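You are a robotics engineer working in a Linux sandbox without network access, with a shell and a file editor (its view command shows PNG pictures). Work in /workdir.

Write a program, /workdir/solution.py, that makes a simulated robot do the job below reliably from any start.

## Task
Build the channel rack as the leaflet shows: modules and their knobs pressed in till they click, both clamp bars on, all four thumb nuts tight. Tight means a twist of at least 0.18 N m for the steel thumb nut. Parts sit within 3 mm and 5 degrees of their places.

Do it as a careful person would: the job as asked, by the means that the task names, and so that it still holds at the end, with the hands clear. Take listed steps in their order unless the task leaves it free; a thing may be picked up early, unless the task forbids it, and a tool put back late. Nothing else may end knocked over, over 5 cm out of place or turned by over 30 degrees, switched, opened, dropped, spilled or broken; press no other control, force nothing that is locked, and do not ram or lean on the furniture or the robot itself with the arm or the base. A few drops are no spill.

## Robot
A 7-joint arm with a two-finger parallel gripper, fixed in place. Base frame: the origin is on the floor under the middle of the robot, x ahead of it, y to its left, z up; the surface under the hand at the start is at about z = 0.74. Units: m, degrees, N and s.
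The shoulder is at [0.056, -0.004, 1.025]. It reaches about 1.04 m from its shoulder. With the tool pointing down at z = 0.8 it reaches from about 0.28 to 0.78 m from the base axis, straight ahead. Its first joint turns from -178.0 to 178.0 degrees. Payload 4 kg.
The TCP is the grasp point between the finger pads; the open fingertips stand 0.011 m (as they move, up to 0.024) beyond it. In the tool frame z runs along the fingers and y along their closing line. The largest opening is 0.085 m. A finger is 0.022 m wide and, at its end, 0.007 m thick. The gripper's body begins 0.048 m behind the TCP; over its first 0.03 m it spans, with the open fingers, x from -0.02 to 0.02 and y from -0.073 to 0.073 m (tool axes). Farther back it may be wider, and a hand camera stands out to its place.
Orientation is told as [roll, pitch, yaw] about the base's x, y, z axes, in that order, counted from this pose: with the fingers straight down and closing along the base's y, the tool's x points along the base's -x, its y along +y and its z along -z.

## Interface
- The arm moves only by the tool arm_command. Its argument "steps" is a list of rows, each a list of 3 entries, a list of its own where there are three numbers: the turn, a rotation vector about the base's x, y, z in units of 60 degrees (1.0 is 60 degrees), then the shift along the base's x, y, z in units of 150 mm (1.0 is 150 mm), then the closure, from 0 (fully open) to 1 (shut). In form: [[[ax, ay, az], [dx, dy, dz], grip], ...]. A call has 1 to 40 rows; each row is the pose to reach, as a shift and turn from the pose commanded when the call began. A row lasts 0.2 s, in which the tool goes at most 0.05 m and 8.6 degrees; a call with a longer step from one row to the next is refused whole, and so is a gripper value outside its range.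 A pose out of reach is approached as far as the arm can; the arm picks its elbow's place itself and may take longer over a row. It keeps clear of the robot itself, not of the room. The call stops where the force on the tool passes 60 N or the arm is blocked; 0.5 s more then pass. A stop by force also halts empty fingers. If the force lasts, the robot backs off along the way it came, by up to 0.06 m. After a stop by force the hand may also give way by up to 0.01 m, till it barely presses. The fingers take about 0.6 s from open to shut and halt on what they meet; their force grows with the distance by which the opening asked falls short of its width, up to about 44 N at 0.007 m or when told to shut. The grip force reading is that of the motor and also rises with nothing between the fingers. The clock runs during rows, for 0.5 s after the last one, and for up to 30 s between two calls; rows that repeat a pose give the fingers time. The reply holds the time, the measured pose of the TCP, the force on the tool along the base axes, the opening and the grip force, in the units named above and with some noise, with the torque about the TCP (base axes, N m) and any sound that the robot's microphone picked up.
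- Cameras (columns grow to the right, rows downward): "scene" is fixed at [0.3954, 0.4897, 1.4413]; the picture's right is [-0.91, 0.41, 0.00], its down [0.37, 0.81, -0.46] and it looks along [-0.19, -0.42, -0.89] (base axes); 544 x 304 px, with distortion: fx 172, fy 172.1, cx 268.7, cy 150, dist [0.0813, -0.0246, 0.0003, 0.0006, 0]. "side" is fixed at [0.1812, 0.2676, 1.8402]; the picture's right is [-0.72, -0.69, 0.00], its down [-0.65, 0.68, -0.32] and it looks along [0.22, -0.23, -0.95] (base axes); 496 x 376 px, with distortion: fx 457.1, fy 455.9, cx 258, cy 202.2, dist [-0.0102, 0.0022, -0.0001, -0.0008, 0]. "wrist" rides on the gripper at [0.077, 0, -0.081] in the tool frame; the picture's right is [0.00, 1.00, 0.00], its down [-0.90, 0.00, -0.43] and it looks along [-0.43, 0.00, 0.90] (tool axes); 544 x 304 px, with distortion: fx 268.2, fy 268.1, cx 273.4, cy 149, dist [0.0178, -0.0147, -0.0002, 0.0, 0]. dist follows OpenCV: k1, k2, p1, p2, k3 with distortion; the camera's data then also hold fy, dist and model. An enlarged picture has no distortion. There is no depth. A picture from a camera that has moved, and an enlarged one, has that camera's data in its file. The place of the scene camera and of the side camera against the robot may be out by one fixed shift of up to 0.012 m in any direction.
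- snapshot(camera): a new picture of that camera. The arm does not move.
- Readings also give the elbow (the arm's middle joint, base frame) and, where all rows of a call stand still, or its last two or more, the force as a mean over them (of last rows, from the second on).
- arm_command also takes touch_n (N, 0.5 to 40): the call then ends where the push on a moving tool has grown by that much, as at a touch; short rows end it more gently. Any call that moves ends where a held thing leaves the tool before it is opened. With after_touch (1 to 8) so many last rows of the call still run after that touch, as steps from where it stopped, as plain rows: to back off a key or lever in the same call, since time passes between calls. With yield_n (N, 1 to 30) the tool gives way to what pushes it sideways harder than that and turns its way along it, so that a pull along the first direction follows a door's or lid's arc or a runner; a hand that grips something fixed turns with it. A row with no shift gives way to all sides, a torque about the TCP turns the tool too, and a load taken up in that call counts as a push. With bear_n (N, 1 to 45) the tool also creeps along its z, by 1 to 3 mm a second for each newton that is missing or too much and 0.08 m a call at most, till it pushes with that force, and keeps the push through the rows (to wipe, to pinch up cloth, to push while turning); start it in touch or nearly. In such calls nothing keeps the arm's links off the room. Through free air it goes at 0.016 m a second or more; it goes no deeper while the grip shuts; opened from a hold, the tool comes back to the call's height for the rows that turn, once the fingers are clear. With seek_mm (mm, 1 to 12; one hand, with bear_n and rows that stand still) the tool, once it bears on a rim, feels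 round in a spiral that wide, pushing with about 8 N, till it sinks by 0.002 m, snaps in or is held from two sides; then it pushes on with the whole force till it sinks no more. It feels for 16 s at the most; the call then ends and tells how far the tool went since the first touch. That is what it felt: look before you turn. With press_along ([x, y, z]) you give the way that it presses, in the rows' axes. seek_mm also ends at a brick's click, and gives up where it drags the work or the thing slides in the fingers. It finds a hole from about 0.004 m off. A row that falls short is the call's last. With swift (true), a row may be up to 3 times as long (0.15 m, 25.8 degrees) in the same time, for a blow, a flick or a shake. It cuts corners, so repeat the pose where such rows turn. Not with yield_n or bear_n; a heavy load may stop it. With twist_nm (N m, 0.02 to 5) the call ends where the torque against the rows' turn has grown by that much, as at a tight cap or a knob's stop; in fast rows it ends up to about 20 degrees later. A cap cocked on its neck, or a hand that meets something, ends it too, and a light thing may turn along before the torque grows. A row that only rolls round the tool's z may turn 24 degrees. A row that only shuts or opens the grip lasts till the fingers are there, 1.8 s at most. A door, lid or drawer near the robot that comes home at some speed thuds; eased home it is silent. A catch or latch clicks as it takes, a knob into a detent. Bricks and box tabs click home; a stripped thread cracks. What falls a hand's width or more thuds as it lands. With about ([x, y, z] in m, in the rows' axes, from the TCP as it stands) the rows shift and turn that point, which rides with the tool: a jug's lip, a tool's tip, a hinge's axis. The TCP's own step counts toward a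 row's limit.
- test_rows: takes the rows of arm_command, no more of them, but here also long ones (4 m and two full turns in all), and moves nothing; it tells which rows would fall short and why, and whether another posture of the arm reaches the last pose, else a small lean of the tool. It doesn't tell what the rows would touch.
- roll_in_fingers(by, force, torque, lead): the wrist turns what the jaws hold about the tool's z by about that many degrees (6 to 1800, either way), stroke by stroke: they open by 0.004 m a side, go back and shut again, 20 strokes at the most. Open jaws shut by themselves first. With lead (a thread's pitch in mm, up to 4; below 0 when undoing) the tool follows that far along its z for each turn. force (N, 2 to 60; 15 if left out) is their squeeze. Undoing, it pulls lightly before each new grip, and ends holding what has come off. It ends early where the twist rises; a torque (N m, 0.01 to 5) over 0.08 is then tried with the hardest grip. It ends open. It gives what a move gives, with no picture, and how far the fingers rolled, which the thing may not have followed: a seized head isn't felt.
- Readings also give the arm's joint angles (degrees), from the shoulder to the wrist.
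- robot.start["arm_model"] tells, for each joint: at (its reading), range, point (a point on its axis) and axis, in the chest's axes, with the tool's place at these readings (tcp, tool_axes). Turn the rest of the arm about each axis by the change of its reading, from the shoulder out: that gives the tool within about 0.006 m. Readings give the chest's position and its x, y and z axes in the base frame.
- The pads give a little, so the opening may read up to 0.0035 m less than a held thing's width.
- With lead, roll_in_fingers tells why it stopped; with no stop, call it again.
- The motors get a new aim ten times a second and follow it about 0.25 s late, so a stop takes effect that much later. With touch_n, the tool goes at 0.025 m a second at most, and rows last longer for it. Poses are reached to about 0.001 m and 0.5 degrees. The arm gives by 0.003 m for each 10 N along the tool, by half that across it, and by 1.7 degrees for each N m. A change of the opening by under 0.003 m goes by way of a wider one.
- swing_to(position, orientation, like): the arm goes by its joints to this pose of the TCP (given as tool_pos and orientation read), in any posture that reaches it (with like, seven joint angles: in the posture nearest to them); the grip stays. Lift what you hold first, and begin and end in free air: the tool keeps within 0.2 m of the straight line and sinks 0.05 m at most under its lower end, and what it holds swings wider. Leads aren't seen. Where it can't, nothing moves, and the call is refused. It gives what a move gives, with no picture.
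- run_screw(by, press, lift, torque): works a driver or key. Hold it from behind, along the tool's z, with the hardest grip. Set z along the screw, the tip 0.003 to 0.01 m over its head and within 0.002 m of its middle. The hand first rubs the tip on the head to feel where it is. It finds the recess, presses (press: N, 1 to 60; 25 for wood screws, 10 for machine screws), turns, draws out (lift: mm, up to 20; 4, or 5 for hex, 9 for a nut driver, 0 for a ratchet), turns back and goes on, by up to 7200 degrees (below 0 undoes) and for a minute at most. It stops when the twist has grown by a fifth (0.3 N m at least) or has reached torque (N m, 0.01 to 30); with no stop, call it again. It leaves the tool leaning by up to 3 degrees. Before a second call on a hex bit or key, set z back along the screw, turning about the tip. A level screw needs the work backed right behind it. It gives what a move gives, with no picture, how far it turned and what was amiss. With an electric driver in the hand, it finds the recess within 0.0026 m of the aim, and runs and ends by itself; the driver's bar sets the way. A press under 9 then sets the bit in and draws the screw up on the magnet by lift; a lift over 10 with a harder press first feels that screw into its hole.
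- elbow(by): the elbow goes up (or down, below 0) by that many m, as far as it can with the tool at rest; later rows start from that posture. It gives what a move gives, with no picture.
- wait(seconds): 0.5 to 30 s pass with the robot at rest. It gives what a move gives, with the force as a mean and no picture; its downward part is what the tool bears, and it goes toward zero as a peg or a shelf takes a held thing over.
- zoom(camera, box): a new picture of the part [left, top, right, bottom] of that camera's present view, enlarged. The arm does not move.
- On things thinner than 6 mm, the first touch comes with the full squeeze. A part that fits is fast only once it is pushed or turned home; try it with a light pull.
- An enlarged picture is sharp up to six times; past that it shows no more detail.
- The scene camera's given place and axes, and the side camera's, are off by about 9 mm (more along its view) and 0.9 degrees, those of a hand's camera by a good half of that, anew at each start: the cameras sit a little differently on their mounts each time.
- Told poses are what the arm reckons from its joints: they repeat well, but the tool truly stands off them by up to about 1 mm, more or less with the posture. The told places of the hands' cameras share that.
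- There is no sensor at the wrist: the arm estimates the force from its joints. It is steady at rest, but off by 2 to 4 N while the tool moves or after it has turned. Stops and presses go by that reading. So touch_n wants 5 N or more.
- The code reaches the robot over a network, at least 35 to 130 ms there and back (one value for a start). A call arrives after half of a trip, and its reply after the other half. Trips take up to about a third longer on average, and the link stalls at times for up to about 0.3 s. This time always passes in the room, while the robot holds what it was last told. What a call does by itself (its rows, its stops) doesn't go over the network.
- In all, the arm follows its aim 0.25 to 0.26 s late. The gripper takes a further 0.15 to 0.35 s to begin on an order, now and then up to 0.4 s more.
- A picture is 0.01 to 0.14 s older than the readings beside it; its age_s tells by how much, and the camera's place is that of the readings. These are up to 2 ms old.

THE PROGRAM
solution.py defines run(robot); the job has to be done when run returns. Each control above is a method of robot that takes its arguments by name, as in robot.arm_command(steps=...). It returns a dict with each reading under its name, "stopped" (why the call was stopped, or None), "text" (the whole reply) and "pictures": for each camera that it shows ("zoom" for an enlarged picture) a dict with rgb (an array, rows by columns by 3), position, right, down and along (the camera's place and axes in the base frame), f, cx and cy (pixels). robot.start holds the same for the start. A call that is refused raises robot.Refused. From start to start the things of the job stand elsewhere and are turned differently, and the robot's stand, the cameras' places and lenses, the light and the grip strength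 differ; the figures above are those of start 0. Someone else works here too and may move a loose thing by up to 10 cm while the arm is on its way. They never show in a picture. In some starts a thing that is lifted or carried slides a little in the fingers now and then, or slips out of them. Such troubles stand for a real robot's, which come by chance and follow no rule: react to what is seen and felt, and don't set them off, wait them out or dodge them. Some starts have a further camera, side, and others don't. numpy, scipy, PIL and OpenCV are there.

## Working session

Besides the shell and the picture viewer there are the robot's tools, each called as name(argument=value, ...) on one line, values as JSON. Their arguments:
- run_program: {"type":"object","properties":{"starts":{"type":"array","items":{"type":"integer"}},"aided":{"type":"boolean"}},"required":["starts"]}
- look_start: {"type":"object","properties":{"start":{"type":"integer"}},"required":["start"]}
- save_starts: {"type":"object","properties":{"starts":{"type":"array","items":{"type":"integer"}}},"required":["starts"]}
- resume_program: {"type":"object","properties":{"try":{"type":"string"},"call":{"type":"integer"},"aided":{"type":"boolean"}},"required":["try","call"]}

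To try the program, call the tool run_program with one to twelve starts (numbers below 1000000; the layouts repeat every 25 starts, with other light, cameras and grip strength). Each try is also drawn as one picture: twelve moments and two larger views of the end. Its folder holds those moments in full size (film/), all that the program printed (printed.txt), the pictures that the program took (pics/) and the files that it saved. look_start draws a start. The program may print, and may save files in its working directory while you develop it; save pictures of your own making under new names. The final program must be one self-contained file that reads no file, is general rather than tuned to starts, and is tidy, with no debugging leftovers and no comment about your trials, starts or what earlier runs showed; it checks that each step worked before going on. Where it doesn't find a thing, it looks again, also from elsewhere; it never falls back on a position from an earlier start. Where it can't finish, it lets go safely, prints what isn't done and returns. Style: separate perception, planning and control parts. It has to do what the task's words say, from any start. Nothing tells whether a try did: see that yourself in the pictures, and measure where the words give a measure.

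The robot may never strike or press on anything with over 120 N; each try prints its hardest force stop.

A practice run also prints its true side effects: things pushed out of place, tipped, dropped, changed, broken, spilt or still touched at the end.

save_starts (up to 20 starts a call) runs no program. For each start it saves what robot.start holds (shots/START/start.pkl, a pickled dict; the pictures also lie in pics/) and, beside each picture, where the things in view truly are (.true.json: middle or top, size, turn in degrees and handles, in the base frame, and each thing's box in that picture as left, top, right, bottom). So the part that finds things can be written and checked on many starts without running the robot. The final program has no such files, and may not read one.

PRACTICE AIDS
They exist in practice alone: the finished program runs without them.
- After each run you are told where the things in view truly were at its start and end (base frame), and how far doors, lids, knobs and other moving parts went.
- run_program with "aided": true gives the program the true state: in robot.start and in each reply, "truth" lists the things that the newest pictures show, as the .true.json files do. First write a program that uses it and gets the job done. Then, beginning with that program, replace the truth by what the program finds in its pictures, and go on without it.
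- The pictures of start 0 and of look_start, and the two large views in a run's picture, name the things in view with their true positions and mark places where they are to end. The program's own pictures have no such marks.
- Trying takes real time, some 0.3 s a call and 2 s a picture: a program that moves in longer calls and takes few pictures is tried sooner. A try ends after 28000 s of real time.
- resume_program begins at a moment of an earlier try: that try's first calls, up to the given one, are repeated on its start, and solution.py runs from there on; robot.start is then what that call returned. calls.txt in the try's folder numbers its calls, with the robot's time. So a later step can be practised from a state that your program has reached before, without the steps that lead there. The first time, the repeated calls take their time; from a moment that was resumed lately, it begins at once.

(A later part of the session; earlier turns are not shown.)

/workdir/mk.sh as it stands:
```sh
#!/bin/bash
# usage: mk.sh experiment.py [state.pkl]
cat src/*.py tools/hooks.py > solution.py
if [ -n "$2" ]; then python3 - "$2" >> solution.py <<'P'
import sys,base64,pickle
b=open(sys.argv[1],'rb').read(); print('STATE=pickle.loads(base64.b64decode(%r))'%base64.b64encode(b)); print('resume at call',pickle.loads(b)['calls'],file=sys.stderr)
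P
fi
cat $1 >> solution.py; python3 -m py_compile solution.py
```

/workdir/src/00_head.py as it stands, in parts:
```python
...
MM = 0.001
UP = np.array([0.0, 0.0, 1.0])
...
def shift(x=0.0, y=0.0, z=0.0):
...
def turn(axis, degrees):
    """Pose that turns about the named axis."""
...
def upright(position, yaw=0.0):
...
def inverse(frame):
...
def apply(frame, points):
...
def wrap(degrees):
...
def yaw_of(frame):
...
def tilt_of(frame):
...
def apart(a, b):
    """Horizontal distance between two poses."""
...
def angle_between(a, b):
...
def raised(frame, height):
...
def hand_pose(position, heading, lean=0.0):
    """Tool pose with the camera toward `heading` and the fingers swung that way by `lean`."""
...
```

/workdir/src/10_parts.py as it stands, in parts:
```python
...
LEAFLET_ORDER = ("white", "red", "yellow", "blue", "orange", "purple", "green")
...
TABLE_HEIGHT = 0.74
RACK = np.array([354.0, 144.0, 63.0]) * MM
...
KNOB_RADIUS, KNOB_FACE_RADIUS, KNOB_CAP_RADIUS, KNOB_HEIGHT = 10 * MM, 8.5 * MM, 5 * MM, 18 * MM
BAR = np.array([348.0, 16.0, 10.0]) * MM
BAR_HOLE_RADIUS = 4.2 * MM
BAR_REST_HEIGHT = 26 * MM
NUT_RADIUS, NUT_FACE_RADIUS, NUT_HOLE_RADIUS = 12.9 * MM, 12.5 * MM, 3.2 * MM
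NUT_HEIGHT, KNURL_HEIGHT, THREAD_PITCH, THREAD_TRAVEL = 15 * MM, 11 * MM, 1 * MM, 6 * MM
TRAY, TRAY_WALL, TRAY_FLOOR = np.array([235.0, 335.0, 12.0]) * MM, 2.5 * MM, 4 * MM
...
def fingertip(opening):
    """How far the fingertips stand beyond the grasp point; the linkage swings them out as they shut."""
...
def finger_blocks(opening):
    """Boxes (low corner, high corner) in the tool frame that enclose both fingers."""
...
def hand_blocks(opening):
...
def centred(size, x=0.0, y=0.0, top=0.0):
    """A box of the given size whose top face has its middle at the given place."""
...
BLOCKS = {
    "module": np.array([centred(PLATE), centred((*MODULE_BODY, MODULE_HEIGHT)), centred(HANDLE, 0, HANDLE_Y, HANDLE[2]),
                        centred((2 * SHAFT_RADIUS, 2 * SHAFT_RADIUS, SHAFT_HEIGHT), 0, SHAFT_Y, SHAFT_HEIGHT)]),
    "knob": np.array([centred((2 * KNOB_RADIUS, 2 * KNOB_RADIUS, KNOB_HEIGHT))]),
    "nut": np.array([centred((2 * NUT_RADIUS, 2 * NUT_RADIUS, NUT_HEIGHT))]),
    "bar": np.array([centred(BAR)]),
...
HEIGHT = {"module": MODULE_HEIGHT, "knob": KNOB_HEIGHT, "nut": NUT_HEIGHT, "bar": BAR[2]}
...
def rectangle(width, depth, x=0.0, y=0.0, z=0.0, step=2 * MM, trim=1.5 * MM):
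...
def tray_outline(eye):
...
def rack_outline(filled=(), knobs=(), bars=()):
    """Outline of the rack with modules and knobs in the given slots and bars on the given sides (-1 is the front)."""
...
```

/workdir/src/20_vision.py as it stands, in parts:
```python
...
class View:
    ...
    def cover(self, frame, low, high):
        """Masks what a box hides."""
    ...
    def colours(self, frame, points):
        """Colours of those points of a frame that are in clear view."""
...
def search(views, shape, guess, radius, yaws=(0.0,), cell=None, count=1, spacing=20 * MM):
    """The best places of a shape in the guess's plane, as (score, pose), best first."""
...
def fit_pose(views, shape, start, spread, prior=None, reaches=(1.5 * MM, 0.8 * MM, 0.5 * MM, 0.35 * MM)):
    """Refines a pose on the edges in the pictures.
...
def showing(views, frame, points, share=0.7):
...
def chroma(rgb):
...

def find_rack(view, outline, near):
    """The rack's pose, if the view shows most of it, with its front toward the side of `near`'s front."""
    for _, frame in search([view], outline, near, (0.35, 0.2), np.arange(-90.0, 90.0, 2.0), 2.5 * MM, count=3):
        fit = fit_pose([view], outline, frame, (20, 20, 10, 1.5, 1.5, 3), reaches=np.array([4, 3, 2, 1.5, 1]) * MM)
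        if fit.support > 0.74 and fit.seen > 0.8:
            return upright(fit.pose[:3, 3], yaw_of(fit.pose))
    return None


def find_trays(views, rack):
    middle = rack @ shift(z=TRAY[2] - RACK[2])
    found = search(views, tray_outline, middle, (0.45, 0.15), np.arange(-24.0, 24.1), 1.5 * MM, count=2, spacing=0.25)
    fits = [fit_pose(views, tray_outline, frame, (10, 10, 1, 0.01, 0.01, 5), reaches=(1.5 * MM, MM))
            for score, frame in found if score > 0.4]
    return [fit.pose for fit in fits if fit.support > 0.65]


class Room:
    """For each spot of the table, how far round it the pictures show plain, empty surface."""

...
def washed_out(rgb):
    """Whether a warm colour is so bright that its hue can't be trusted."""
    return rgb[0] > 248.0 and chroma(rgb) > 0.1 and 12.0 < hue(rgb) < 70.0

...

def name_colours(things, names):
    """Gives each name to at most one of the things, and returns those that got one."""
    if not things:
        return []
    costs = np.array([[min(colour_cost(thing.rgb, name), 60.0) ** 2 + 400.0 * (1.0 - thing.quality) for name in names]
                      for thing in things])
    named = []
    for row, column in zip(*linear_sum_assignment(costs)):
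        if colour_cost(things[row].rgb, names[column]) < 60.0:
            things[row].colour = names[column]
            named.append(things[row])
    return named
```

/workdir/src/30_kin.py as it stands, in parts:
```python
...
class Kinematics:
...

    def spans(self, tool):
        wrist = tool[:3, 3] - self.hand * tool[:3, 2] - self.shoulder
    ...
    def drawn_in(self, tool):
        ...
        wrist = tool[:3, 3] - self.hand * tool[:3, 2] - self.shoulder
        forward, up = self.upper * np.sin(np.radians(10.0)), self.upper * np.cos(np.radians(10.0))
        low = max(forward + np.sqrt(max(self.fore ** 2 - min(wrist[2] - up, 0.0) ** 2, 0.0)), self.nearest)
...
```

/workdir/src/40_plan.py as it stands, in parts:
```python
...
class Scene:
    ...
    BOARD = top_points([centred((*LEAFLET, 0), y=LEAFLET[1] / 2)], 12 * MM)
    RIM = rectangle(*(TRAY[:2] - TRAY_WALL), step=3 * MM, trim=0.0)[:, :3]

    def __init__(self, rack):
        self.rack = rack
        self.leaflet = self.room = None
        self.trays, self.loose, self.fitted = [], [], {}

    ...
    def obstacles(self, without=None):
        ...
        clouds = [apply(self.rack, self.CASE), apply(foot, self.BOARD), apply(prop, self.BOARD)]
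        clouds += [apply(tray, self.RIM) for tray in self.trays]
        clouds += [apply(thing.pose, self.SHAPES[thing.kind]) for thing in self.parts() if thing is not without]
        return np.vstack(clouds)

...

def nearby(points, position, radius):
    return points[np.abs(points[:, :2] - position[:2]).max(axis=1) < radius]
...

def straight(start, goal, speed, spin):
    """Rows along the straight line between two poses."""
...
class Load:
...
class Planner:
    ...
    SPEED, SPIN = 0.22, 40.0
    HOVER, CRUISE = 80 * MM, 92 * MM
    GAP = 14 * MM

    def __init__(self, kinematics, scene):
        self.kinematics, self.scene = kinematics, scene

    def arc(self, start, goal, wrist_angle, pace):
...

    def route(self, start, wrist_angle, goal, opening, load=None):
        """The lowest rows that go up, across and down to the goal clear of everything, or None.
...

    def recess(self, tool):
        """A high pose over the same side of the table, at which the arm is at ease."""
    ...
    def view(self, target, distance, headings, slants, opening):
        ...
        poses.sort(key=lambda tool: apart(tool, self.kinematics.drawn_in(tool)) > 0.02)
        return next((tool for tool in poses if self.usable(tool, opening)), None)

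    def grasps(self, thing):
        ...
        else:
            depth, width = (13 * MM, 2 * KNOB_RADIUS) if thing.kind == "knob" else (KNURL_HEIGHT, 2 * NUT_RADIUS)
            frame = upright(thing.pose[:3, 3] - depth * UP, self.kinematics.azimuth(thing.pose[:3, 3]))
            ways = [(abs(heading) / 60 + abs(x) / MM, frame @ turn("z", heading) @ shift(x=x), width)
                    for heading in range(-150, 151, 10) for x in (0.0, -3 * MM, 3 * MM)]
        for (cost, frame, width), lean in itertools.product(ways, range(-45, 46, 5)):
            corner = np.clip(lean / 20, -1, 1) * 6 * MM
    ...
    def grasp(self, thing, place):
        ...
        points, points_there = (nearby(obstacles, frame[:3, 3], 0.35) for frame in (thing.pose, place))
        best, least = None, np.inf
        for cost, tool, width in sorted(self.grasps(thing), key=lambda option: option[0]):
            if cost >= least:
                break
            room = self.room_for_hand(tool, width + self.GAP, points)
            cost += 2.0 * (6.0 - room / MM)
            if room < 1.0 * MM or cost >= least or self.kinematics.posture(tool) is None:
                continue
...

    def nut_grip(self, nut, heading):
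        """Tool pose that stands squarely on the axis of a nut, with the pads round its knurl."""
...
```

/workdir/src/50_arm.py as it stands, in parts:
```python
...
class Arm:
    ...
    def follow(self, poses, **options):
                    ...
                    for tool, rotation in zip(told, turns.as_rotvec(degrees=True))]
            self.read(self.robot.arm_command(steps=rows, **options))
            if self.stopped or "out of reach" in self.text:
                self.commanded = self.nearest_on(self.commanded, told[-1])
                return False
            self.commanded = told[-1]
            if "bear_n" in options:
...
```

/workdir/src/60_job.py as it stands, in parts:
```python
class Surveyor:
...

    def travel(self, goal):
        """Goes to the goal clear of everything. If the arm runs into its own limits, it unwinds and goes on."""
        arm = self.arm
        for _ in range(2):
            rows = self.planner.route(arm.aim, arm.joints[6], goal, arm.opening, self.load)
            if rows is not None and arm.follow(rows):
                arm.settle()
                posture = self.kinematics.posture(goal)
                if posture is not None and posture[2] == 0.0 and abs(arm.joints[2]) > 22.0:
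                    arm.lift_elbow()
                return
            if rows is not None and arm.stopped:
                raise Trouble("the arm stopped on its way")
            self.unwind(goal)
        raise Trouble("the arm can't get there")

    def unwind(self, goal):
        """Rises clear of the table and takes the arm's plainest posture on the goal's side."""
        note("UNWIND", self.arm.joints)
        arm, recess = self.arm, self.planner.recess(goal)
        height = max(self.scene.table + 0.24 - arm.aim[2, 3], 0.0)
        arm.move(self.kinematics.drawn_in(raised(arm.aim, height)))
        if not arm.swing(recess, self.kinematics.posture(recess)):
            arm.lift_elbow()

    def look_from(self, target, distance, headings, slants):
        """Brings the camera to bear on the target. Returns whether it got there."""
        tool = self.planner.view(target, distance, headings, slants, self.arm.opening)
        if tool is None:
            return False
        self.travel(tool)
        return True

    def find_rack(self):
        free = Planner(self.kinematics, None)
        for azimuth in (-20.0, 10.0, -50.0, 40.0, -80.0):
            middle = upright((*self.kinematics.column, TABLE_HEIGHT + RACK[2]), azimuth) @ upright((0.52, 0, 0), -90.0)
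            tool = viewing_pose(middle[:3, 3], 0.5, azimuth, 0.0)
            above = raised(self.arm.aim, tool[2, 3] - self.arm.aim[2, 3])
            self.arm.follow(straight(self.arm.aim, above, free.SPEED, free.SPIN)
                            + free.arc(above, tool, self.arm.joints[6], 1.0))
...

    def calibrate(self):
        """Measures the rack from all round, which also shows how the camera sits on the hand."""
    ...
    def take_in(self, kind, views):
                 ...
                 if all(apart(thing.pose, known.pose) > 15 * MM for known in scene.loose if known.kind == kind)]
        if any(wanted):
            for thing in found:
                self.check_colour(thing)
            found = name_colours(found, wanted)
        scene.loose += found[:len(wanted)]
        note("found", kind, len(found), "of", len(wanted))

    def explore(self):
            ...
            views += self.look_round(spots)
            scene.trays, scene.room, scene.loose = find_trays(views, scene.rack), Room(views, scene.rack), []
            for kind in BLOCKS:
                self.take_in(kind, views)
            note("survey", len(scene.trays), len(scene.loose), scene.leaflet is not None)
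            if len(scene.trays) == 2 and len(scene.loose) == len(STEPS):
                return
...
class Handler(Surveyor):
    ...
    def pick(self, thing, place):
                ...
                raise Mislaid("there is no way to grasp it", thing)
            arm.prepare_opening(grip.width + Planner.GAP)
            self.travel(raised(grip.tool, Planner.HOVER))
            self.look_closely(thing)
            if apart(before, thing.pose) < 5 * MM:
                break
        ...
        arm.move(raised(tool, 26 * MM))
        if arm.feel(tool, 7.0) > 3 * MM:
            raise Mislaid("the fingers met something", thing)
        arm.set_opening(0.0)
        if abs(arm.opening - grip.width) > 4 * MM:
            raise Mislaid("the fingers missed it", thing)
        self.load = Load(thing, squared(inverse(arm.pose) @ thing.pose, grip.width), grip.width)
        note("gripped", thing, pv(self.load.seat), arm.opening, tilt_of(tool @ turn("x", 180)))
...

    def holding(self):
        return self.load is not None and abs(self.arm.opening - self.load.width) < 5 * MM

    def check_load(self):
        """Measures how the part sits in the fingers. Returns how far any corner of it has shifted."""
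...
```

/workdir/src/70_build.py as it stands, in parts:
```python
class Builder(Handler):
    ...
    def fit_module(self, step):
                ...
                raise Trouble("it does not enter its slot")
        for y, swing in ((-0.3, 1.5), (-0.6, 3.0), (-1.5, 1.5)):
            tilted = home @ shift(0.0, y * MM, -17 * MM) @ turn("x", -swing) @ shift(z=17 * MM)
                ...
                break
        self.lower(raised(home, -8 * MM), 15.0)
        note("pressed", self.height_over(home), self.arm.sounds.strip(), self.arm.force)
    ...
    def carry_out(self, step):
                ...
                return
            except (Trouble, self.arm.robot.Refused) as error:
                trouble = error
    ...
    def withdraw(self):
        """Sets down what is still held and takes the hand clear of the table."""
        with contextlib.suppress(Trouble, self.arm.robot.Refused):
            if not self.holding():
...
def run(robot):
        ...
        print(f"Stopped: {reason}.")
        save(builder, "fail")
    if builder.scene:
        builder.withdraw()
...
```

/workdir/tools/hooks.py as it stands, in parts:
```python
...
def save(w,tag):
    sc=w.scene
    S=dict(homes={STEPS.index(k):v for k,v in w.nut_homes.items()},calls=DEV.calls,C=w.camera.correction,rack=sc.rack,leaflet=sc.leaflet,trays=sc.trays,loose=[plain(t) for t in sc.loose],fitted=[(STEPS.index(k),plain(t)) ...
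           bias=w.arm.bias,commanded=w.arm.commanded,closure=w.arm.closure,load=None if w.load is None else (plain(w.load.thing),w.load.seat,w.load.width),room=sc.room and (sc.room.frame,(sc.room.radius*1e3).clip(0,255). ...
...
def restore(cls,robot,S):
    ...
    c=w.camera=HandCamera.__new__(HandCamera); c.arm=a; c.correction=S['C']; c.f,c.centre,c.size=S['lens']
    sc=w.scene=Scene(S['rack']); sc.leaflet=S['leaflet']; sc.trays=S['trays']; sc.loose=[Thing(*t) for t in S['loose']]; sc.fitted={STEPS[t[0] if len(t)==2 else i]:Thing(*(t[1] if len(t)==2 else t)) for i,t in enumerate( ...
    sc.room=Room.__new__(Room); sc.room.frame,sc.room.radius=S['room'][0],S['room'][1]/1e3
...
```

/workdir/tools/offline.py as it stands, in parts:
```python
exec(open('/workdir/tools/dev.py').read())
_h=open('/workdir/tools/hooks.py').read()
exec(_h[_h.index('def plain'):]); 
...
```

View /workdir/view/a.png

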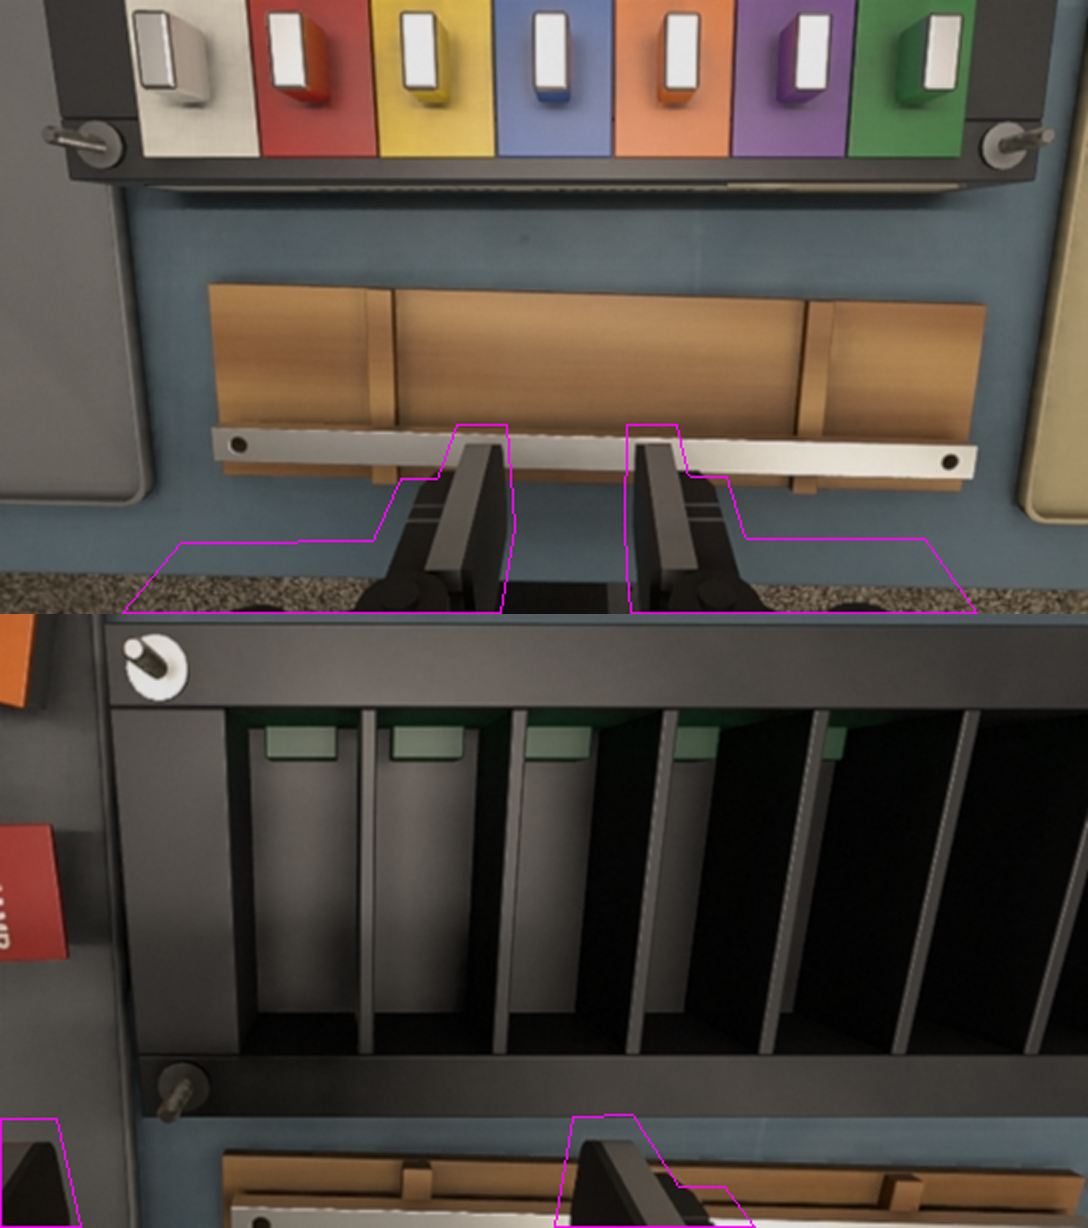

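```bash
cd /workdir && cp -r src /tmp/src_030 && python3 - <<'E'
import re
def sub(path, old, new, count=1):
    s=open(path).read()
    assert s.count(old)>=1, (path, old[:60])
    assert count!=1 or s.count(old)==1, ('multiple', path, old[:60])
    open(path,'w').write(s.replace(old,new))
# ---- parts
sub('src/10_parts.py','BAR_REST_HEIGHT = 26 * MM\n','REST, BATTEN, BATTEN_X = np.array([360.0, 90.0, 8.0]) * MM, np.array([10.0, 90.0, 8.0]) * MM, 100 * MM\nBAR_REST_HEIGHT = REST[2] + BATTEN[2] + BAR[2]\n')
# ---- vision
s=open('src/20_vision.py').read()
a=s.index('def find_rack('); b=s.index('class Room')
s=s[:a]+'''def find_rack(view, outline, near):
    """The best fit of the rack in the view, with its front toward the side of `near`'s front."""
    found = search([view], outline, near, (0.35, 0.2), np.arange(-90.0, 90.0, 2.0), 2.5 * MM, count=3)
    return max((fit_pose([view], outline, frame, (20, 20, 10, 1.5, 1.5, 3), reaches=np.array([4, 3, 2, 1.5, 1]) * MM)
                for _, frame in found), key=lambda fit: fit.support)


def find_trays(views, rack):
    """The poses of the trays' rims, at most one on either side of the rack."""
    trays = []
    for side in (-1, 1):
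        middle = rack @ shift(side * 0.34, 0.0, TRAY[2] - RACK[2])
        score, frame = search(views, tray_outline, middle, (0.11, 0.15), np.arange(-24.0, 24.1, 0.5), 1.5 * MM)[0]
        if score > 0.27:
            trays.append(fit_pose(views, tray_outline, frame, (2, 2, 0.3, 0.01, 0.01, 1), reaches=(1.5 * MM, MM)).pose)
    return trays


'''+s[b:]
a=s.index('def name_colours(')
s=s[:a]+'''def name_colours(things, names):
    """Gives each name to at most one of the things, and returns those that got one."""
    others = [name for name in LEAFLET_ORDER if name not in names]
    things = [thing for thing in things if min(colour_cost(thing.rgb, name) for name in names)
              < min([colour_cost(thing.rgb, name) + 12.0 for name in others] + [60.0])]
    if not things:
        return []
    costs = np.array([[min(colour_cost(thing.rgb, name), 60.0) ** 2 + 400.0 * (1.0 - thing.quality) for name in names]
                      for thing in things])
    named = []
    for row, column in zip(*linear_sum_assignment(costs)):
        if colour_cost(things[row].rgb, names[column]) < 60.0:
            things[row].colour = names[column]
            named.append(things[row])
    return named

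'''
s=s.replace('''return rgb[0] > 248.0 and chroma(rgb) > 0.1 and 12.0 < hue(rgb) < 70.0''','''return rgb[0] > 248.0 and chroma(rgb) > 0.1 and 30.0 < hue(rgb) < 70.0''')
open('src/20_vision.py','w').write(s)
# ---- kinematics
sub('src/30_kin.py','''    def spans(self, tool):''','''    @staticmethod
    def plain(joints):
        """Whether neither the shoulder nor the wrist has turned over."""
        return joints[1] > 0.0 and joints[5] > 0.0 and abs(joints[2]) < 70.0 and abs(joints[4]) < 140.0

    def at_ease(self, tool):
        """Whether the arm takes the pose with its elbow up and its wrist well bent."""
        joints = self.posture(tool)
        return joints is not None and joints[2] == 0.0 and joints[1] > 6.0 and joints[5] > 25.0

    def spans(self, tool):''')
sub('src/30_kin.py','np.sin(np.radians(10.0)), self.upper * np.cos(np.radians(10.0))','np.sin(np.radians(14.0)), self.upper * np.cos(np.radians(14.0))')
# ---- planner
P='src/40_plan.py'
sub(P,'''    RIM = rectangle(*(TRAY[:2] - TRAY_WALL), step=3 * MM, trim=0.0)[:, :3]
''','''    RIM = np.vstack([rectangle(*(TRAY[:2] - inset), step=3 * MM, trim=0.0)[:, :3] for inset in (0.0, 2 * TRAY_WALL)])
    WOOD = top_points([centred(REST, top=REST[2])]
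                      + [centred(BATTEN, x, top=REST[2] + BATTEN[2]) for x in (-BATTEN_X, BATTEN_X)])
''')
sub(P,'''        self.leaflet = self.room = None
''','''        self.leaflet = self.rest = self.room = None
''')
sub(P,'''        clouds += [apply(tray, self.RIM) for tray in self.trays]
''','''        clouds += [apply(tray, self.RIM) for tray in self.trays]
        clouds += [] if self.rest is None else [apply(self.rest, self.WOOD)]
''')
sub(P,'''def straight(start, goal, speed, spin):''','''def spaced(start, rows):
    """The rows, with more put in wherever a step is longer than a row may be."""
    out = []
    for last, row in zip([start] + rows, rows):
        count = 1 + int(max(np.linalg.norm(row[:3, 3] - last[:3, 3]) / 0.048, angle_between(last, row) / 8.3))
        out += between(last, row, np.arange(1, count + 1) / count)
    return out


def straight(start, goal, speed, spin):''')
s=open(P).read()
a=s.index('    def route('); b=s.index('    def recess(')
s=s[:a]+'''    def gauge(self, opening, load):
        """Two functions of the tool's pose: the room round the hand and its load, and the height of their lowest point."""
        points = self.scene.obstacles(load and load.thing)
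        bodies = [(np.eye(4), hand_blocks(opening))] + ([(load.seat, BLOCKS[load.thing.kind])] if load else [])

        def room(tool):
            near = nearby(points, tool[:3, 3], 0.4)
            return min(clearance(tool @ seat, blocks, near) for seat, blocks in bodies)

        return room, lambda tool: min(bottom(tool @ seat, blocks) for seat, blocks in bodies)

    def route(self, start, wrist_angle, goal, opening, load=None):
        """The lowest rows that go up, across and down to the goal clear of everything, or None.

        The way across lies higher than a module stands, since loose parts may have been moved.
        """
        room, lowest = self.gauge(opening, load)
        pace = 0.7 if load else 1.0
        cruise = self.scene.table + self.cruise if apart(start, goal) > 0.03 else 0.0

        def gate(tool, height, sidesteps):
            least = min(room(tool), 10 * MM) - 2 * MM
            for sidestep in sidesteps:
                end = self.kinematics.drawn_in(shift(*sidestep) @ raised(tool, max(height - tool[2, 3], 0.0)))
                if room(end) > 20 * MM and all(room(way) > least for way in between(tool, end, np.linspace(0.1, 0.9, 9))):
                    return end
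            return None

        low, high = sorted((start[2, 3], goal[2, 3]))
        heights = [low] + list(high + np.array([0.0, 0.02, 0.04, 0.07, 0.1, 0.14, 0.2, 0.28]))
        for sidesteps, height in itertools.product((self.SIDESTEPS[:1], self.SIDESTEPS), heights):
            ends = [gate(tool, height, sidesteps) for tool in (start, goal)]
            if any(end is None for end in ends):
                continue
            across = [self.kinematics.drawn_in(tool) for tool in self.arc(*ends, wrist_angle, pace)]
            if all(lowest(tool) > cruise and room(tool) > 19 * MM for tool in ends + across[::2]):
                up, down = (straight(a, b, self.SPEED * pace, self.SPIN) for a, b in ((start, ends[0]), (ends[1], goal)))
                return spaced(start, up + across + down)
        return None

    def stages(self, start, goal, opening, load):
        """Postures, near each other, that lead from one posture to another clear of everything."""
        room, lowest = self.gauge(opening, load)
        tool, _ = self.kinematics.forward(start)
        least, height = min(room(tool), 0.04) - 5 * MM, min(lowest(tool), self.scene.table + 0.12) - 5 * MM
        for first in ((1, 1, 1, 1, 1, 1, 1), (0, 1, 0, 1, 0, 0, 0), (1, 1, 1, 1, 0, 0, 0), (0, 0, 0, 0, 1, 1, 1)):
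            via = np.where(first, goal, start)
            legs = ((start, via), (via, goal))
            tools = [self.kinematics.forward(joints)[0] for a, b in legs for joints in np.linspace(a, b, 30)]
            if all(room(tool) > least and lowest(tool) > height for tool in tools):
                return [joints for a, b in legs for joints in np.linspace(a, b, 1 + int(np.ceil(np.abs(b - a).max() / 45)))[1:]]
        return []

'''+s[b:]
s=s.replace('''    HOVER, CRUISE = 80 * MM, 92 * MM
    GAP = 14 * MM

    def __init__(self, kinematics, scene):
        self.kinematics, self.scene = kinematics, scene
''','''    HOVER, GAP = 80 * MM, 14 * MM
    SIDESTEPS = np.vstack([np.zeros(3), ring(35 * MM, 8)])

    def __init__(self, kinematics, scene):
        self.kinematics, self.scene = kinematics, scene
        self.cruise = 92 * MM
        self.failed_grips = []
''')
s=s.replace('''def nearby(points''','''def bottom(frame, blocks):
    """The height of the lowest corner of the boxes, held at `frame`."""
    return float(frame[2, 3] + (blocks * frame[2, :3]).min(axis=1).sum(axis=1).min())


def nearby(points''')
s=s.replace('''        return next((tool for tool in poses if self.usable(tool, opening)), None)''','''        return next((tool for tool in poses if self.kinematics.at_ease(tool) and self.usable(tool, opening)), None)''')
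s=s.replace('''            depth, width = (13 * MM, 2 * KNOB_RADIUS) if thing.kind == "knob" else (KNURL_HEIGHT, 2 * NUT_RADIUS)
            frame = upright(thing.pose[:3, 3] - depth * UP, self.kinematics.azimuth(thing.pose[:3, 3]))
            ways = [(abs(heading) / 60 + abs(x) / MM, frame @ turn("z", heading) @ shift(x=x), width)
                    for heading in range(-150, 151, 10) for x in (0.0, -3 * MM, 3 * MM)]
''','''            depths, width = ((13.0, 8.0), 2 * KNOB_RADIUS) if thing.kind == "knob" else ((11.0, 5.0), 2 * NUT_RADIUS)
            frame = upright(thing.pose[:3, 3], self.kinematics.azimuth(thing.pose[:3, 3]))
            ways = [(abs(heading) / 60 + abs(x) + 1.5 * (depths[0] - depth),
                     frame @ turn("z", heading) @ shift(x * MM, 0.0, -depth * MM), width)
                    for heading in range(-150, 151, 10) for x in (0.0, -3.0, 3.0, -5.0, 5.0) for depth in depths]
''')
s=s.replace('''            room = self.room_for_hand(tool, width + self.GAP, points)
            cost += 2.0 * (6.0 - room / MM)
''','''            room = clearance(tool, finger_blocks(width), close, 6 * MM)
            if room >= 1.0 * MM and cost + 2.0 * (6.0 - room / MM) < least:
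                room = min(room, self.room_for_hand(tool, width + self.GAP, points))
            cost += 2.0 * (6.0 - room / MM)
            cost += 12.0 * sum(apart(tool, failed) < 12 * MM and angle_between(tool, failed) < 25.0
                               for failed in self.failed_grips)
''')
s=s.replace('''        best, least = None, np.inf
''','''        close, best, least = nearby(points, thing.pose[:3, 3], 0.12), None, np.inf
''')
open(P,'w').write(s)
# ---- arm
A='src/50_arm.py'
sub(A,'''            self.read(self.robot.arm_command(steps=rows, **options))
''','''            try:
                self.read(self.robot.arm_command(steps=rows, **options))
            except self.robot.Refused as refusal:
                raise Trouble(f"the move was refused ({refusal})") from refusal
''')
# ---- job
J='src/60_job.py'
s=open(J).read()
a=s.index('    def travel('); b=s.index('    def calibrate(')
s=s[:a]+'''    def travel(self, goal):
        """Goes to the goal clear of everything. If the arm winds itself up on the way, it unwinds and goes on."""
        arm = self.arm
        for last in (False, True):
            rows = self.planner.route(arm.aim, arm.joints[6], goal, arm.opening, self.load)
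            if rows is not None and arm.follow(rows) and (last or self.kinematics.plain(arm.joints)):
                arm.settle()
                posture = self.kinematics.posture(goal)
                if posture is not None and posture[2] == 0.0 and abs(arm.joints[2]) > 20.0:
                    arm.lift_elbow()
                return
            if rows is not None and arm.stopped:
                if self.load is None or self.holding():
                    self.planner.cruise = min(self.planner.cruise + 0.04, 0.2)
                raise Trouble("the arm stopped on its way")
            if not last:
                self.unwind(goal)
        raise Trouble("the arm can't get there")

    def unwind(self, goal):
        """Rises clear of the table and takes the arm's plainest posture on the goal's side."""
        note("UNWIND", self.arm.joints)
        arm, recess = self.arm, self.planner.recess(goal)
        posture = self.kinematics.posture(recess)
        arm.move(self.kinematics.drawn_in(raised(arm.aim, max(self.scene.table + 0.24 - arm.aim[2, 3], 0.0))))
        if not arm.swing(recess, posture):
            for joints in self.planner.stages(arm.joints, posture, arm.opening, self.load):
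                if not arm.swing(self.kinematics.forward(joints)[0], joints):
                    break
                note("stage", joints, arm.joints)

    def holding(self):
        return self.load is not None and abs(self.arm.opening - self.load.width) < 5 * MM

    def look_from(self, target, distance, headings, slants):
        """Brings the camera to bear on the target. Returns whether it got there."""
        tool = self.planner.view(target, distance, headings, slants, self.arm.opening)
        if tool is not None:
            with contextlib.suppress(Trouble):
                self.travel(tool)
                return True
        return False

    def look_for_rack(self, near):
        """Looks down on a pose from high above anything on the table and fits the rack to the picture."""
        arm, free = self.arm, Planner(self.kinematics, None)
        tool = self.kinematics.drawn_in(viewing_pose(near[:3, 3], 0.5, yaw_of(near) + 90.0, 0.0))
        above = raised(arm.aim, tool[2, 3] - arm.aim[2, 3])
        rows = straight(arm.aim, above, free.SPEED, free.SPIN) + free.arc(above, tool, arm.joints[6], 1.0)
        arm.follow(spaced(arm.aim, [self.kinematics.drawn_in(row) for row in rows]))
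        return find_rack(self.camera.take(HandCamera.WHOLE), rack_outline(), near)

    def find_rack(self):
        """Sweeps the table in front of the robot; what looks like the rack is looked at once more, squarely."""
        for azimuth in (-20.0, 10.0, -50.0, 40.0, -80.0):
            column = upright((*self.kinematics.column, TABLE_HEIGHT + RACK[2]), azimuth)
            fit = self.look_for_rack(column @ upright((0.52, 0.0, 0.0), -90.0))
            if fit.support > 0.5:
                fit = self.look_for_rack(upright((*fit.pose[:2, 3], column[2, 3]), yaw_of(fit.pose)))
            note("rack?", fit.support, fit.seen, pv(fit.pose))
            if fit.support > 0.68 and fit.seen > 0.7:
                self.scene = Scene(upright((*fit.pose[:2, 3], column[2, 3]), yaw_of(fit.pose)))
                self.planner = Planner(self.kinematics, self.scene)
                return
        raise Trouble("the rack is not in sight")

'''+s[b:]
s=s.replace('''        if any(wanted):
            for thing in found:
                self.check_colour(thing)
            found = name_colours(found, wanted)
''','''        if any(wanted):
            if "orange" in wanted and all(colour_cost(thing.rgb, "orange") > 8.0 for thing in found):
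                for thing in found:
                    self.check_colour(thing)
            found = name_colours(found, wanted)
''')
s=s.replace('''            scene.trays, scene.room, scene.loose = find_trays(views, scene.rack), Room(views, scene.rack), []
            for kind in BLOCKS:
                self.take_in(kind, views)
            note("survey", len(scene.trays), len(scene.loose), scene.leaflet is not None)
''','''            scene.room, scene.loose = Room(views, scene.rack), []
            for kind in BLOCKS:
                self.take_in(kind, views)
            for view, thing in itertools.product(views, scene.loose):
                view.cover(thing.pose, *BLOCKS[thing.kind][:, 0].min(axis=0, keepdims=True), BLOCKS[thing.kind][0, 1])
            scene.furnish(find_trays(views, scene.rack))
            note("survey", len(scene.trays), len(scene.loose), scene.leaflet is not None)
''')
s=s.replace('''    def holding(self):
        return self.load is not None and abs(self.arm.opening - self.load.width) < 5 * MM

    def check_load''','''    def check_load''')
open(J,'w').write(s)
E
grep -n "def pick" -A32 src/60_job.py | head -5
```

```text
247:    def pick(self, thing, place):
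248-        """Takes the part between the fingers and lifts it. Returns the grip."""
249-        arm = self.arm
250-        if thing.kind == "bar":
251-            self.measure_bar(thing)
```

```bash
cd /workdir && cat > tools/ed.py <<'E'
def sub(path, old, new):
    path='/workdir/src/'+path
    s=open(path).read()
    assert s.count(old)==1, (s.count(old), path, old[:70])
    open(path,'w').write(s.replace(old,new))
def cut(path, start, end, new):
    path='/workdir/src/'+path
    s=open(path).read()
    assert s.count(start)==1, (s.count(start), start)
    a=s.index(start); b=s.index(end,a+1) if end else len(s)
    open(path,'w').write(s[:a]+new+s[b:])
E
python3 - <<'E'
exec(open('/workdir/tools/ed.py').read())
cut('60_job.py','            scene.room, scene.loose = Room','            note("survey"','''            scene.trays, scene.room, scene.loose = find_trays(views, scene.rack), Room(views, scene.rack), []
            for kind in BLOCKS:
                self.take_in(kind, views)
            bars = [thing.pose for thing in scene.loose if thing.kind == "bar"]
            if len(bars) == 2:
                scene.rest = upright((*(bars[0] + bars[1])[:2, 3] / 2, scene.table), yaw_of(bars[0]))
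''')
sub('60_job.py','''        if arm.feel(tool, 7.0) > 3 * MM:
            raise Mislaid("the fingers met something", thing)
        arm.set_opening(0.0)
        if abs(arm.opening - grip.width) > 4 * MM:
            raise Mislaid("the fingers missed it", thing)
''','''        self.planner.failed_grips.append(tool)
        if arm.feel(tool, 7.0) > 3 * MM:
            raise Mislaid("the fingers met something", thing)
        arm.set_opening(0.0)
        if not -3 * MM < arm.opening - grip.width < 1.2 * MM:
            note("opening", arm.opening)
            raise Mislaid("the fingers missed it" if arm.opening < grip.width else "the fingers caught something else", thing)
        self.planner.failed_grips.pop()
''')
sub('60_job.py','''            arm.prepare_opening(grip.width + Planner.GAP)
            self.travel(raised(grip.tool, Planner.HOVER))
''','''            arm.prepare_opening(grip.width + Planner.GAP)
            with self.planner.trying(grip.tool):
                self.travel(raised(grip.tool, Planner.HOVER))
''')
cut('60_job.py','        self.planner.failed_grips.append(tool)','        self.load = Load(','''        with self.planner.trying(tool):
            if arm.feel(tool, 7.0) > 3 * MM:
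                raise Mislaid("the fingers met something", thing)
            arm.set_opening(0.0)
            if arm.opening < grip.width - 3 * MM:
                raise Mislaid("the fingers missed it", thing)
            if arm.opening > grip.width + 1.2 * MM:
                raise Mislaid("the fingers caught something else", thing)
''')
sub('40_plan.py','''    def nut_grip(self''','''    @contextlib.contextmanager
    def trying(self, tool):
        """Counts a grasp as failed unless the block runs to its end, so that the next choice differs."""
        self.failed_grips.append(tool)
        yield
        self.failed_grips.pop()

    def nut_grip(self''')
cut('70_build.py','        for y, swing in ((-0.3, 1.5)','        self.lower(raised(home, -8 * MM), 15.0)','''        tilted = home @ shift(0.0, -0.4 * MM, -17 * MM) @ turn("x", -2.2) @ shift(z=17 * MM)
        self.lower(raised(tilted, 20 * MM), 13.0)
        left = self.lower(raised(tilted, 7 * MM), 11.0)
        note("inner", left, self.arm.force)
        if left > 5 * MM:
            raise Trouble("it has caught in its slot")
''')
sub('70_build.py','''            except (Trouble, self.arm.robot.Refused) as error:''','''            except Trouble as error:''')
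s=open('/workdir/src/70_build.py').read()
s=s.replace('contextlib.suppress(Trouble, self.arm.robot.Refused)','contextlib.suppress(Trouble)').replace('''        save(builder, "fail")
    if builder.scene:''','''        builder.scene and builder.scene.room and save(builder, "fail")
    if builder.scene:''')
open('/workdir/src/70_build.py','w').write(s)
h=open('/workdir/tools/hooks.py').read()
h=h.replace("trays=sc.trays,loose","trays=sc.trays,rest=sc.rest,loose").replace("sc.trays=S['trays'];","sc.trays=S['trays']; sc.rest=S.get('rest');")
h=h.replace("            return r\n        return call","                j=r.get('joint angles')\n                if j is not None and not Kinematics.plain(j): log('ODD',name,j)\n            return r\n        return call")
open('/workdir/tools/hooks.py','w').write(h)
E
cat > /tmp/a.py <<'E'
exec(open('tools/offline.py').read())
import glob
for d in sorted(glob.glob('runs/030_*/state_survey.pkl')):
    run=d.split('/')[1]; w=state(run,'survey'); sc=w.scene; K=w.kinematics
    V=[w.without_rack(v) for v in views(run,0,DEV.calls) if 400<v.f<500 and not np.allclose(v.told,v.camera)][:16]
    old=sc.trays; sc.trays=find_trays(V,sc.rack)
    bars=[t.pose for t in sc.loose if t.kind=='bar']; sc.rest=upright((*(bars[0]+bars[1])[:2,3]/2,sc.table),yaw_of(bars[0]))
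    out=[]; t0=time.time(); tool=w.planner.recess(sc.rack)
    for step in STEPS:
        th=w.locate(step); 
        if th.kind!='bar': th.pose=sc.standing(th.kind,th.pose)
        g=w.planner.grasp(th,sc.place(step))
        if g is None: out.append('NONE'); 
        else:
            r=w.planner.route(tool,0.,raised(g.tool,.08),g.width+.014)
            depth=(th.pose[2,3]-apply(g.tool,(0,0,fingertip(g.width)))[2])*1e3
            out.append(f"{tilt_of(g.tool@turn('x',180)):.0f}{'' if g.direct else 'I'}{'' if r else 'NOROUTE'}"+(f"d{depth:.0f}" if th.kind in('knob','nut') and depth<8.5 else ''))
            tool=raised(hand_pose(sc.place(step)[:3,3],sc.back),.08)
        sc.loose.remove(th); th.pose=sc.place(step); sc.fitted[step]=th
    print(run,len(sc.trays),[round(min(apart(a,b) for b in sc.trays)*1e3,1) for a in old],' '.join(out),f'{time.time()-t0:.0f}s')
E
python3 /tmp/a.py
```

```text
030_start102 2 [0.0, 6.8] 0 0 0 0 0 0 0 5 0 0 25d8 0 0 0 0 0 15d8 10 5 10s
030_start103 2 [0.2] 5 0 0 0 0 0 0 20 0 0 15 0 5 6 0 5 0 0 0 10s
030_start104 2 [0.0, 0.0] 30 0 0 0 0 0 0 0 5 0 0 0 0 6 0 15d8 0 0 0 10s
030_start105 2 [0.1, 5.3] 15 0 0 0 0 5 0 15 0 0 0 0 10 6 0 0 0 0 0 11s
030_start107 2 [0.0, 0.1] 0 0 0 0 0 20 0 20 0 5 5 0 0 0 0 0 20d7 25d6 5 11s
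030_start108 2 [0.0, 2.4] 0 0 0 0 0 20 0 0 0 0 0 5 0 0 0 0 0 0 0 9s
030_start109 2 [0.2] 0 0 0 0 0 0 0 0 0 20 0 0 35d7 0 0 0 0 5 20d7 11s
030_start110 2 [0.0, 1.0] 0 0 0 0 0 0 0 0 0 15 10 20 0 6 0 0 0 0 0 10s
030_start111 2 [0.1] 0 0 0 0 0 0 0 0 0 0 0 0 0 0 0 15d8 0 10 0 12s
030_start112 2 [0.0, 0.1] 0 0 0 0 0 10 0 0 0 25d8 5 25d8 5 6 0 0 5 15d8 0 11s
```

```bash
cd /workdir && cat > /tmp/a.py <<'E'
exec(open('tools/offline.py').read())
ims=[]
for run in ('030_start102','030_start105'):
    w=state(run,'survey'); sc=w.scene
    V=[w.without_rack(v) for v in views(run,0,DEV.calls) if 400<v.f<500 and not np.allclose(v.told,v.camera)][:16]
    new=find_trays(V,sc.rack)[0]; old=min(sc.trays,key=lambda t:apart(t,new)); print(pv(inverse(sc.rack)@new),pv(inverse(sc.rack)@old))
    for T in (new,old): print(fit_pose(V,tray_outline,T,(.01,)*6,reaches=(MM,)).support)
    v=max(V,key=lambda v:len(v.colours(new,Scene.RIM)))
    im=draw(v,tray_outline,new,k=2); im=draw(v,tray_outline,old,im=im,col=(0,0,255),k=2); ims.append(im)
sheet(ims,1)
E
python3 /tmp/a.py
```

```text
[-319.79  -46.81  -51.26    0.      0.     -1.36] [-313.83  -49.99  -52.42    0.      0.     -1.19]
0.40329218106995884
0.7743076016499706
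[-321.89  -36.89  -50.94   -0.      0.      1.65] [-318.9   -41.32  -52.46    0.      0.      1.43]
0.3833543505674653
0.7095115681233933
```

View /workdir/view/a.png

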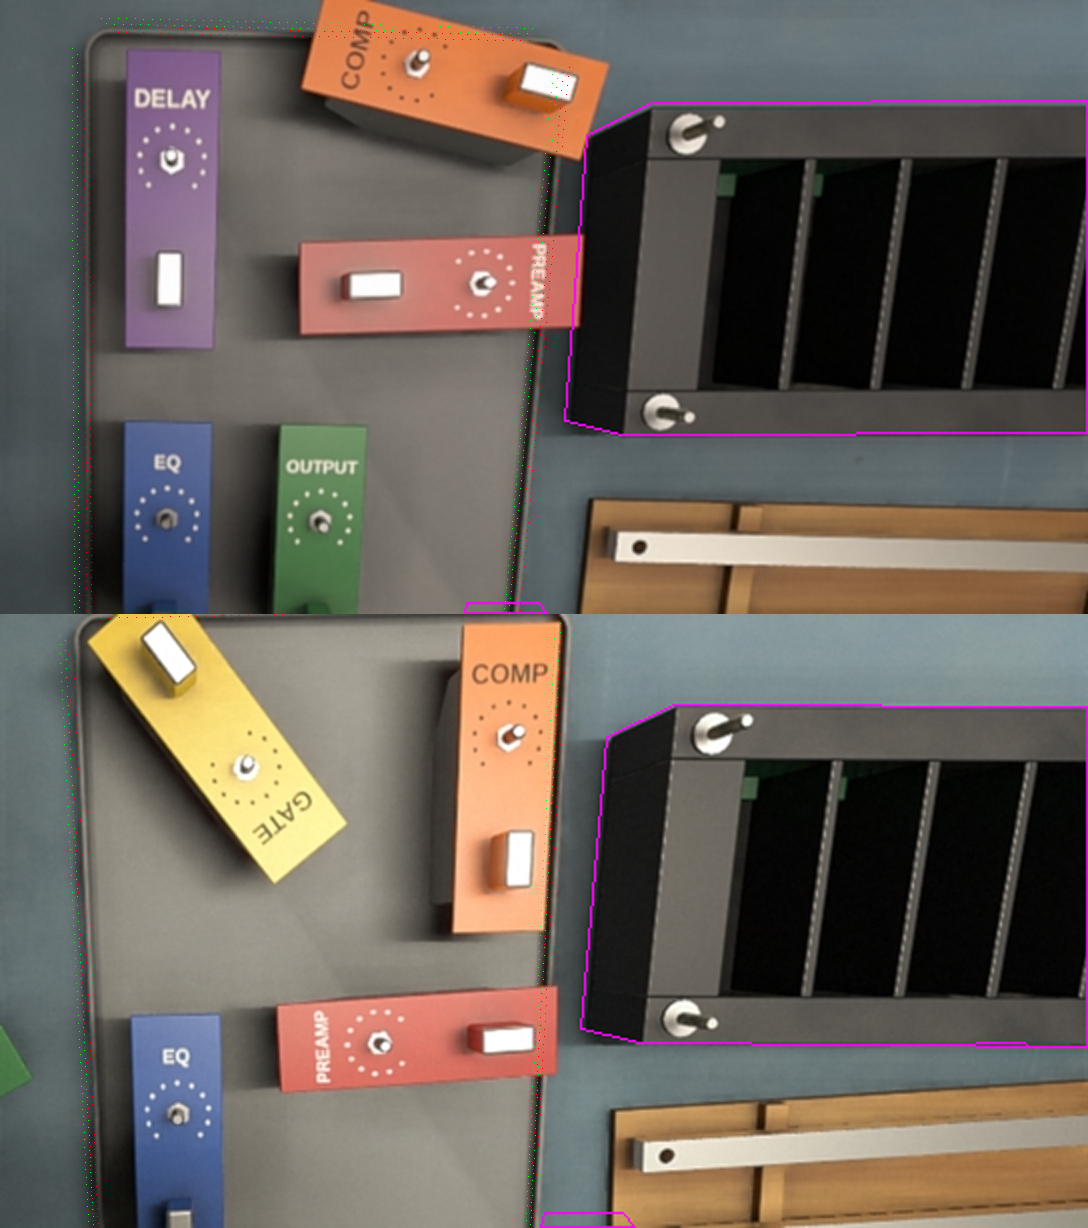

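```bash
cd /workdir && python3 - <<'E'
exec(open('/workdir/tools/ed.py').read())
cut('20_vision.py','        if score > 0.27:','    return trays','''        near = showing(views, frame, tray_outline(None)[:, :3], 0.15)
        if score > 0.27 and near:
            starts = [frame @ shift(x * MM, y * MM) for x, y in itertools.product((-6, -3, 0, 3, 6), repeat=2)]
            fits = [fit_pose(near, tray_outline, start, (2, 2, 0.5, 0.01, 0.01, 1), reaches=(1.5 * MM, MM)) for start in starts]
            trays.append(max(fits, key=lambda fit: fit.support).pose)
''')
E
cat > /tmp/a.py <<'E'
exec(open('tools/offline.py').read())
for d in sorted(glob.glob('runs/030_*/state_survey.pkl')):
    run=d.split('/')[1]; w=state(run,'survey'); sc=w.scene
    V=[w.without_rack(v) for v in views(run,0,DEV.calls) if 400<v.f<500 and not np.allclose(v.told,v.camera)][:16]
    t0=time.time(); new=find_trays(V,sc.rack); dt=time.time()-t0
    print(run,[round(min(apart(a,b) for b in new)*1e3,1) for a in sc.trays],[round(fit_pose(V,tray_outline,T,(.01,)*6,reaches=(MM,)).support,2) for T in new],[pv(inverse(sc.rack)@T)[[0,1,2,5]] for T in new],round(dt,1))
E
python3 /tmp/a.py
```

```text
030_start102 [0.0, 0.1] [0.78, 0.96] [array([-313.82,  -50.1 ,  -52.68,   -1.19]), array([346.1 , -64.11, -52.08,  -1.29])] 5.8
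030_start103 [0.2] [0.82, 0.92] [array([-324.71,  -20.89,  -53.19,   -1.1 ]), array([333.61, -33.95, -53.56, -13.04])] 5.8
030_start104 [0.0, 2.8] [0.78, 0.92] [array([-334.26,  -27.37,  -51.95,   -1.79]), array([324.86, -20.77, -51.57,   0.16])] 5.6
030_start105 [0.1, 2.6] [0.87, 0.94] [array([-316.26,  -41.44,  -52.11,    1.42]), array([346.74, -30.  , -51.93,   1.  ])] 5.7
030_start107 [0.0, 2.6] [0.81, 0.94] [array([-320.65,  -58.65,  -52.44,    4.47]), array([334.69, -29.28, -52.29,   2.69])] 5.7
030_start108 [0.0, 2.4] [0.82, 0.86] [array([-332.95,  -22.2 ,  -51.69,   -3.  ]), array([313.96, -78.58, -51.88,  -4.7 ])] 5.7
030_start109 [0.2] [0.82, 0.83] [array([-335.8 ,  -48.66,  -52.43,    1.28]), array([325.71, -32.63, -51.87,   1.39])] 5.7
030_start110 [0.0, 1.7] [0.7, 0.95] [array([-320.19,  -22.07,  -51.96,   -3.78]), array([326.65, -46.81, -52.51,  -3.24])] 5.8
030_start111 [0.1] [0.86, 0.96] [array([-327.12,  -87.82,  -52.13,    5.82]), array([328.73, -21.85, -52.27,   5.76])] 5.7
030_start112 [0.0, 2.6] [0.86, 0.98] [array([-345.67,  -16.74,  -52.3 ,   -0.07]), array([314.04, -20.41, -52.25,  -0.06])] 5.7
```

```bash
cd /workdir && cat > exp10.py <<'E'


def run(robot):
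  try:
    w=Builder(Tap(robot)); w.explore(); sc=w.scene; arm=w.arm; K=w.kinematics; save(w,'survey')
    rng=np.random.default_rng(int(abs(sc.rack[0,3])*1e4))
    def steps(kind): return [s for s in STEPS if s.kind==kind]
    todo=steps('module')[:4]+steps('knob')[:5]+steps('nut')+steps('bar')[:1]
    for n,step in enumerate(todo):
      try:
        th=w.locate(step); w.pick(th,sc.place(step))
        place=None if step.kind=='bar' else w.planner.resting_place(w.load,sc.place(step))
        if n in (3,8,12) or place is None: place=sc.rack@upright((rng.uniform(-.12,.12),rng.uniform(-.03,.03),HEIGHT[step.kind]),rng.uniform(-30,30))
        tool=raised(place,rng.uniform(.05,.09))@inverse(w.load.seat)
        w.travel(tool)
        tilt=rng.uniform(25,55) if step.kind!='bar' else 0
        axis='y' if rng.random()<.5 else 'x'
        arm.move(tool@turn(axis,-tilt if axis=='y' else tilt*rng.choice([-1,1])))
        arm.set_opening(0.06); arm.rest(1.0); w.load=None; sc.loose.remove(th)
        spot=(arm.pose)[:3,3]; arm.move(raised(arm.aim,.05))
        first=DEV.calls; target=np.r_[spot[:2],sc.table+HEIGHT[step.kind]]; az=K.azimuth(target); T={}
        for distance,turns in ((0.33,(0,30,-30)),(0.36,(70,45,20)),(0.36,(-70,-45,-20))):
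            if w.look_from(target,distance,az+np.array(turns),(15,25,5,35,-10)):
                w.camera.take(HandCamera.WHOLE); w.camera.take(HandCamera.MIDDLE)
                for t in DEV.reply.get('truth',[]): T[t['name']+str(np.round(t['centre'],2))]=t
        c=[t for t in T.values() if (step.colour in t['name'] and step.kind in t['name'])]
        log('DROP',step,first,DEV.calls,spot*1e3,c)
        save(w,f'drop{n}')
      except Trouble as e:
        log('TROUBLE',step,e); w.load=None; w.back_off()
    # turn the wrist over on purpose, then unwind
    rec=w.planner.recess(sc.rack); w.travel(rec)
    base=upright((*K.column,0),K.azimuth(rec[:3,3]))
    def leaned(l): return base@hand_pose((0.36,0,sc.table+.62),0)@shift(z=-K.hand)@turn('y',l)@shift(z=K.hand)
    near=base@hand_pose((0.42,0,sc.table+.36),0)
    wrist=near@shift(z=-K.hand); wrist=base@hand_pose((0.42,0,sc.table+.52),0)
    def at(l): return wrist@turn('y',l)@shift(z=K.hand)
    for l in (0,30,60,85): arm.move(at(l)); log('lean',l,arm.joints)
    arm.move(at(85)@turn('x',25)); log('side',arm.joints)
    arm.move(at(50)@turn('x',25)); log('back',arm.joints)
    arm.move(at(50)); log('back',arm.joints)
    q=K.posture(rec); f=q.copy(); f[4]=170; f[5]=-q[5]; f[6]=wrap(q[6]+170)
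    for j in w.planner.stages(arm.joints,f,arm.opening,None): log('wind',arm.swing(K.forward(j)[0],j),j,arm.joints)
    w.travel(viewing_pose(sc.rack[:3,3],.35,sc.back,0)); log('end',arm.joints)
  except Exception as e:
    log(traceback.format_exc()); print(repr(e))
E
./mk.sh exp10.py
```

```text
(no output)
```

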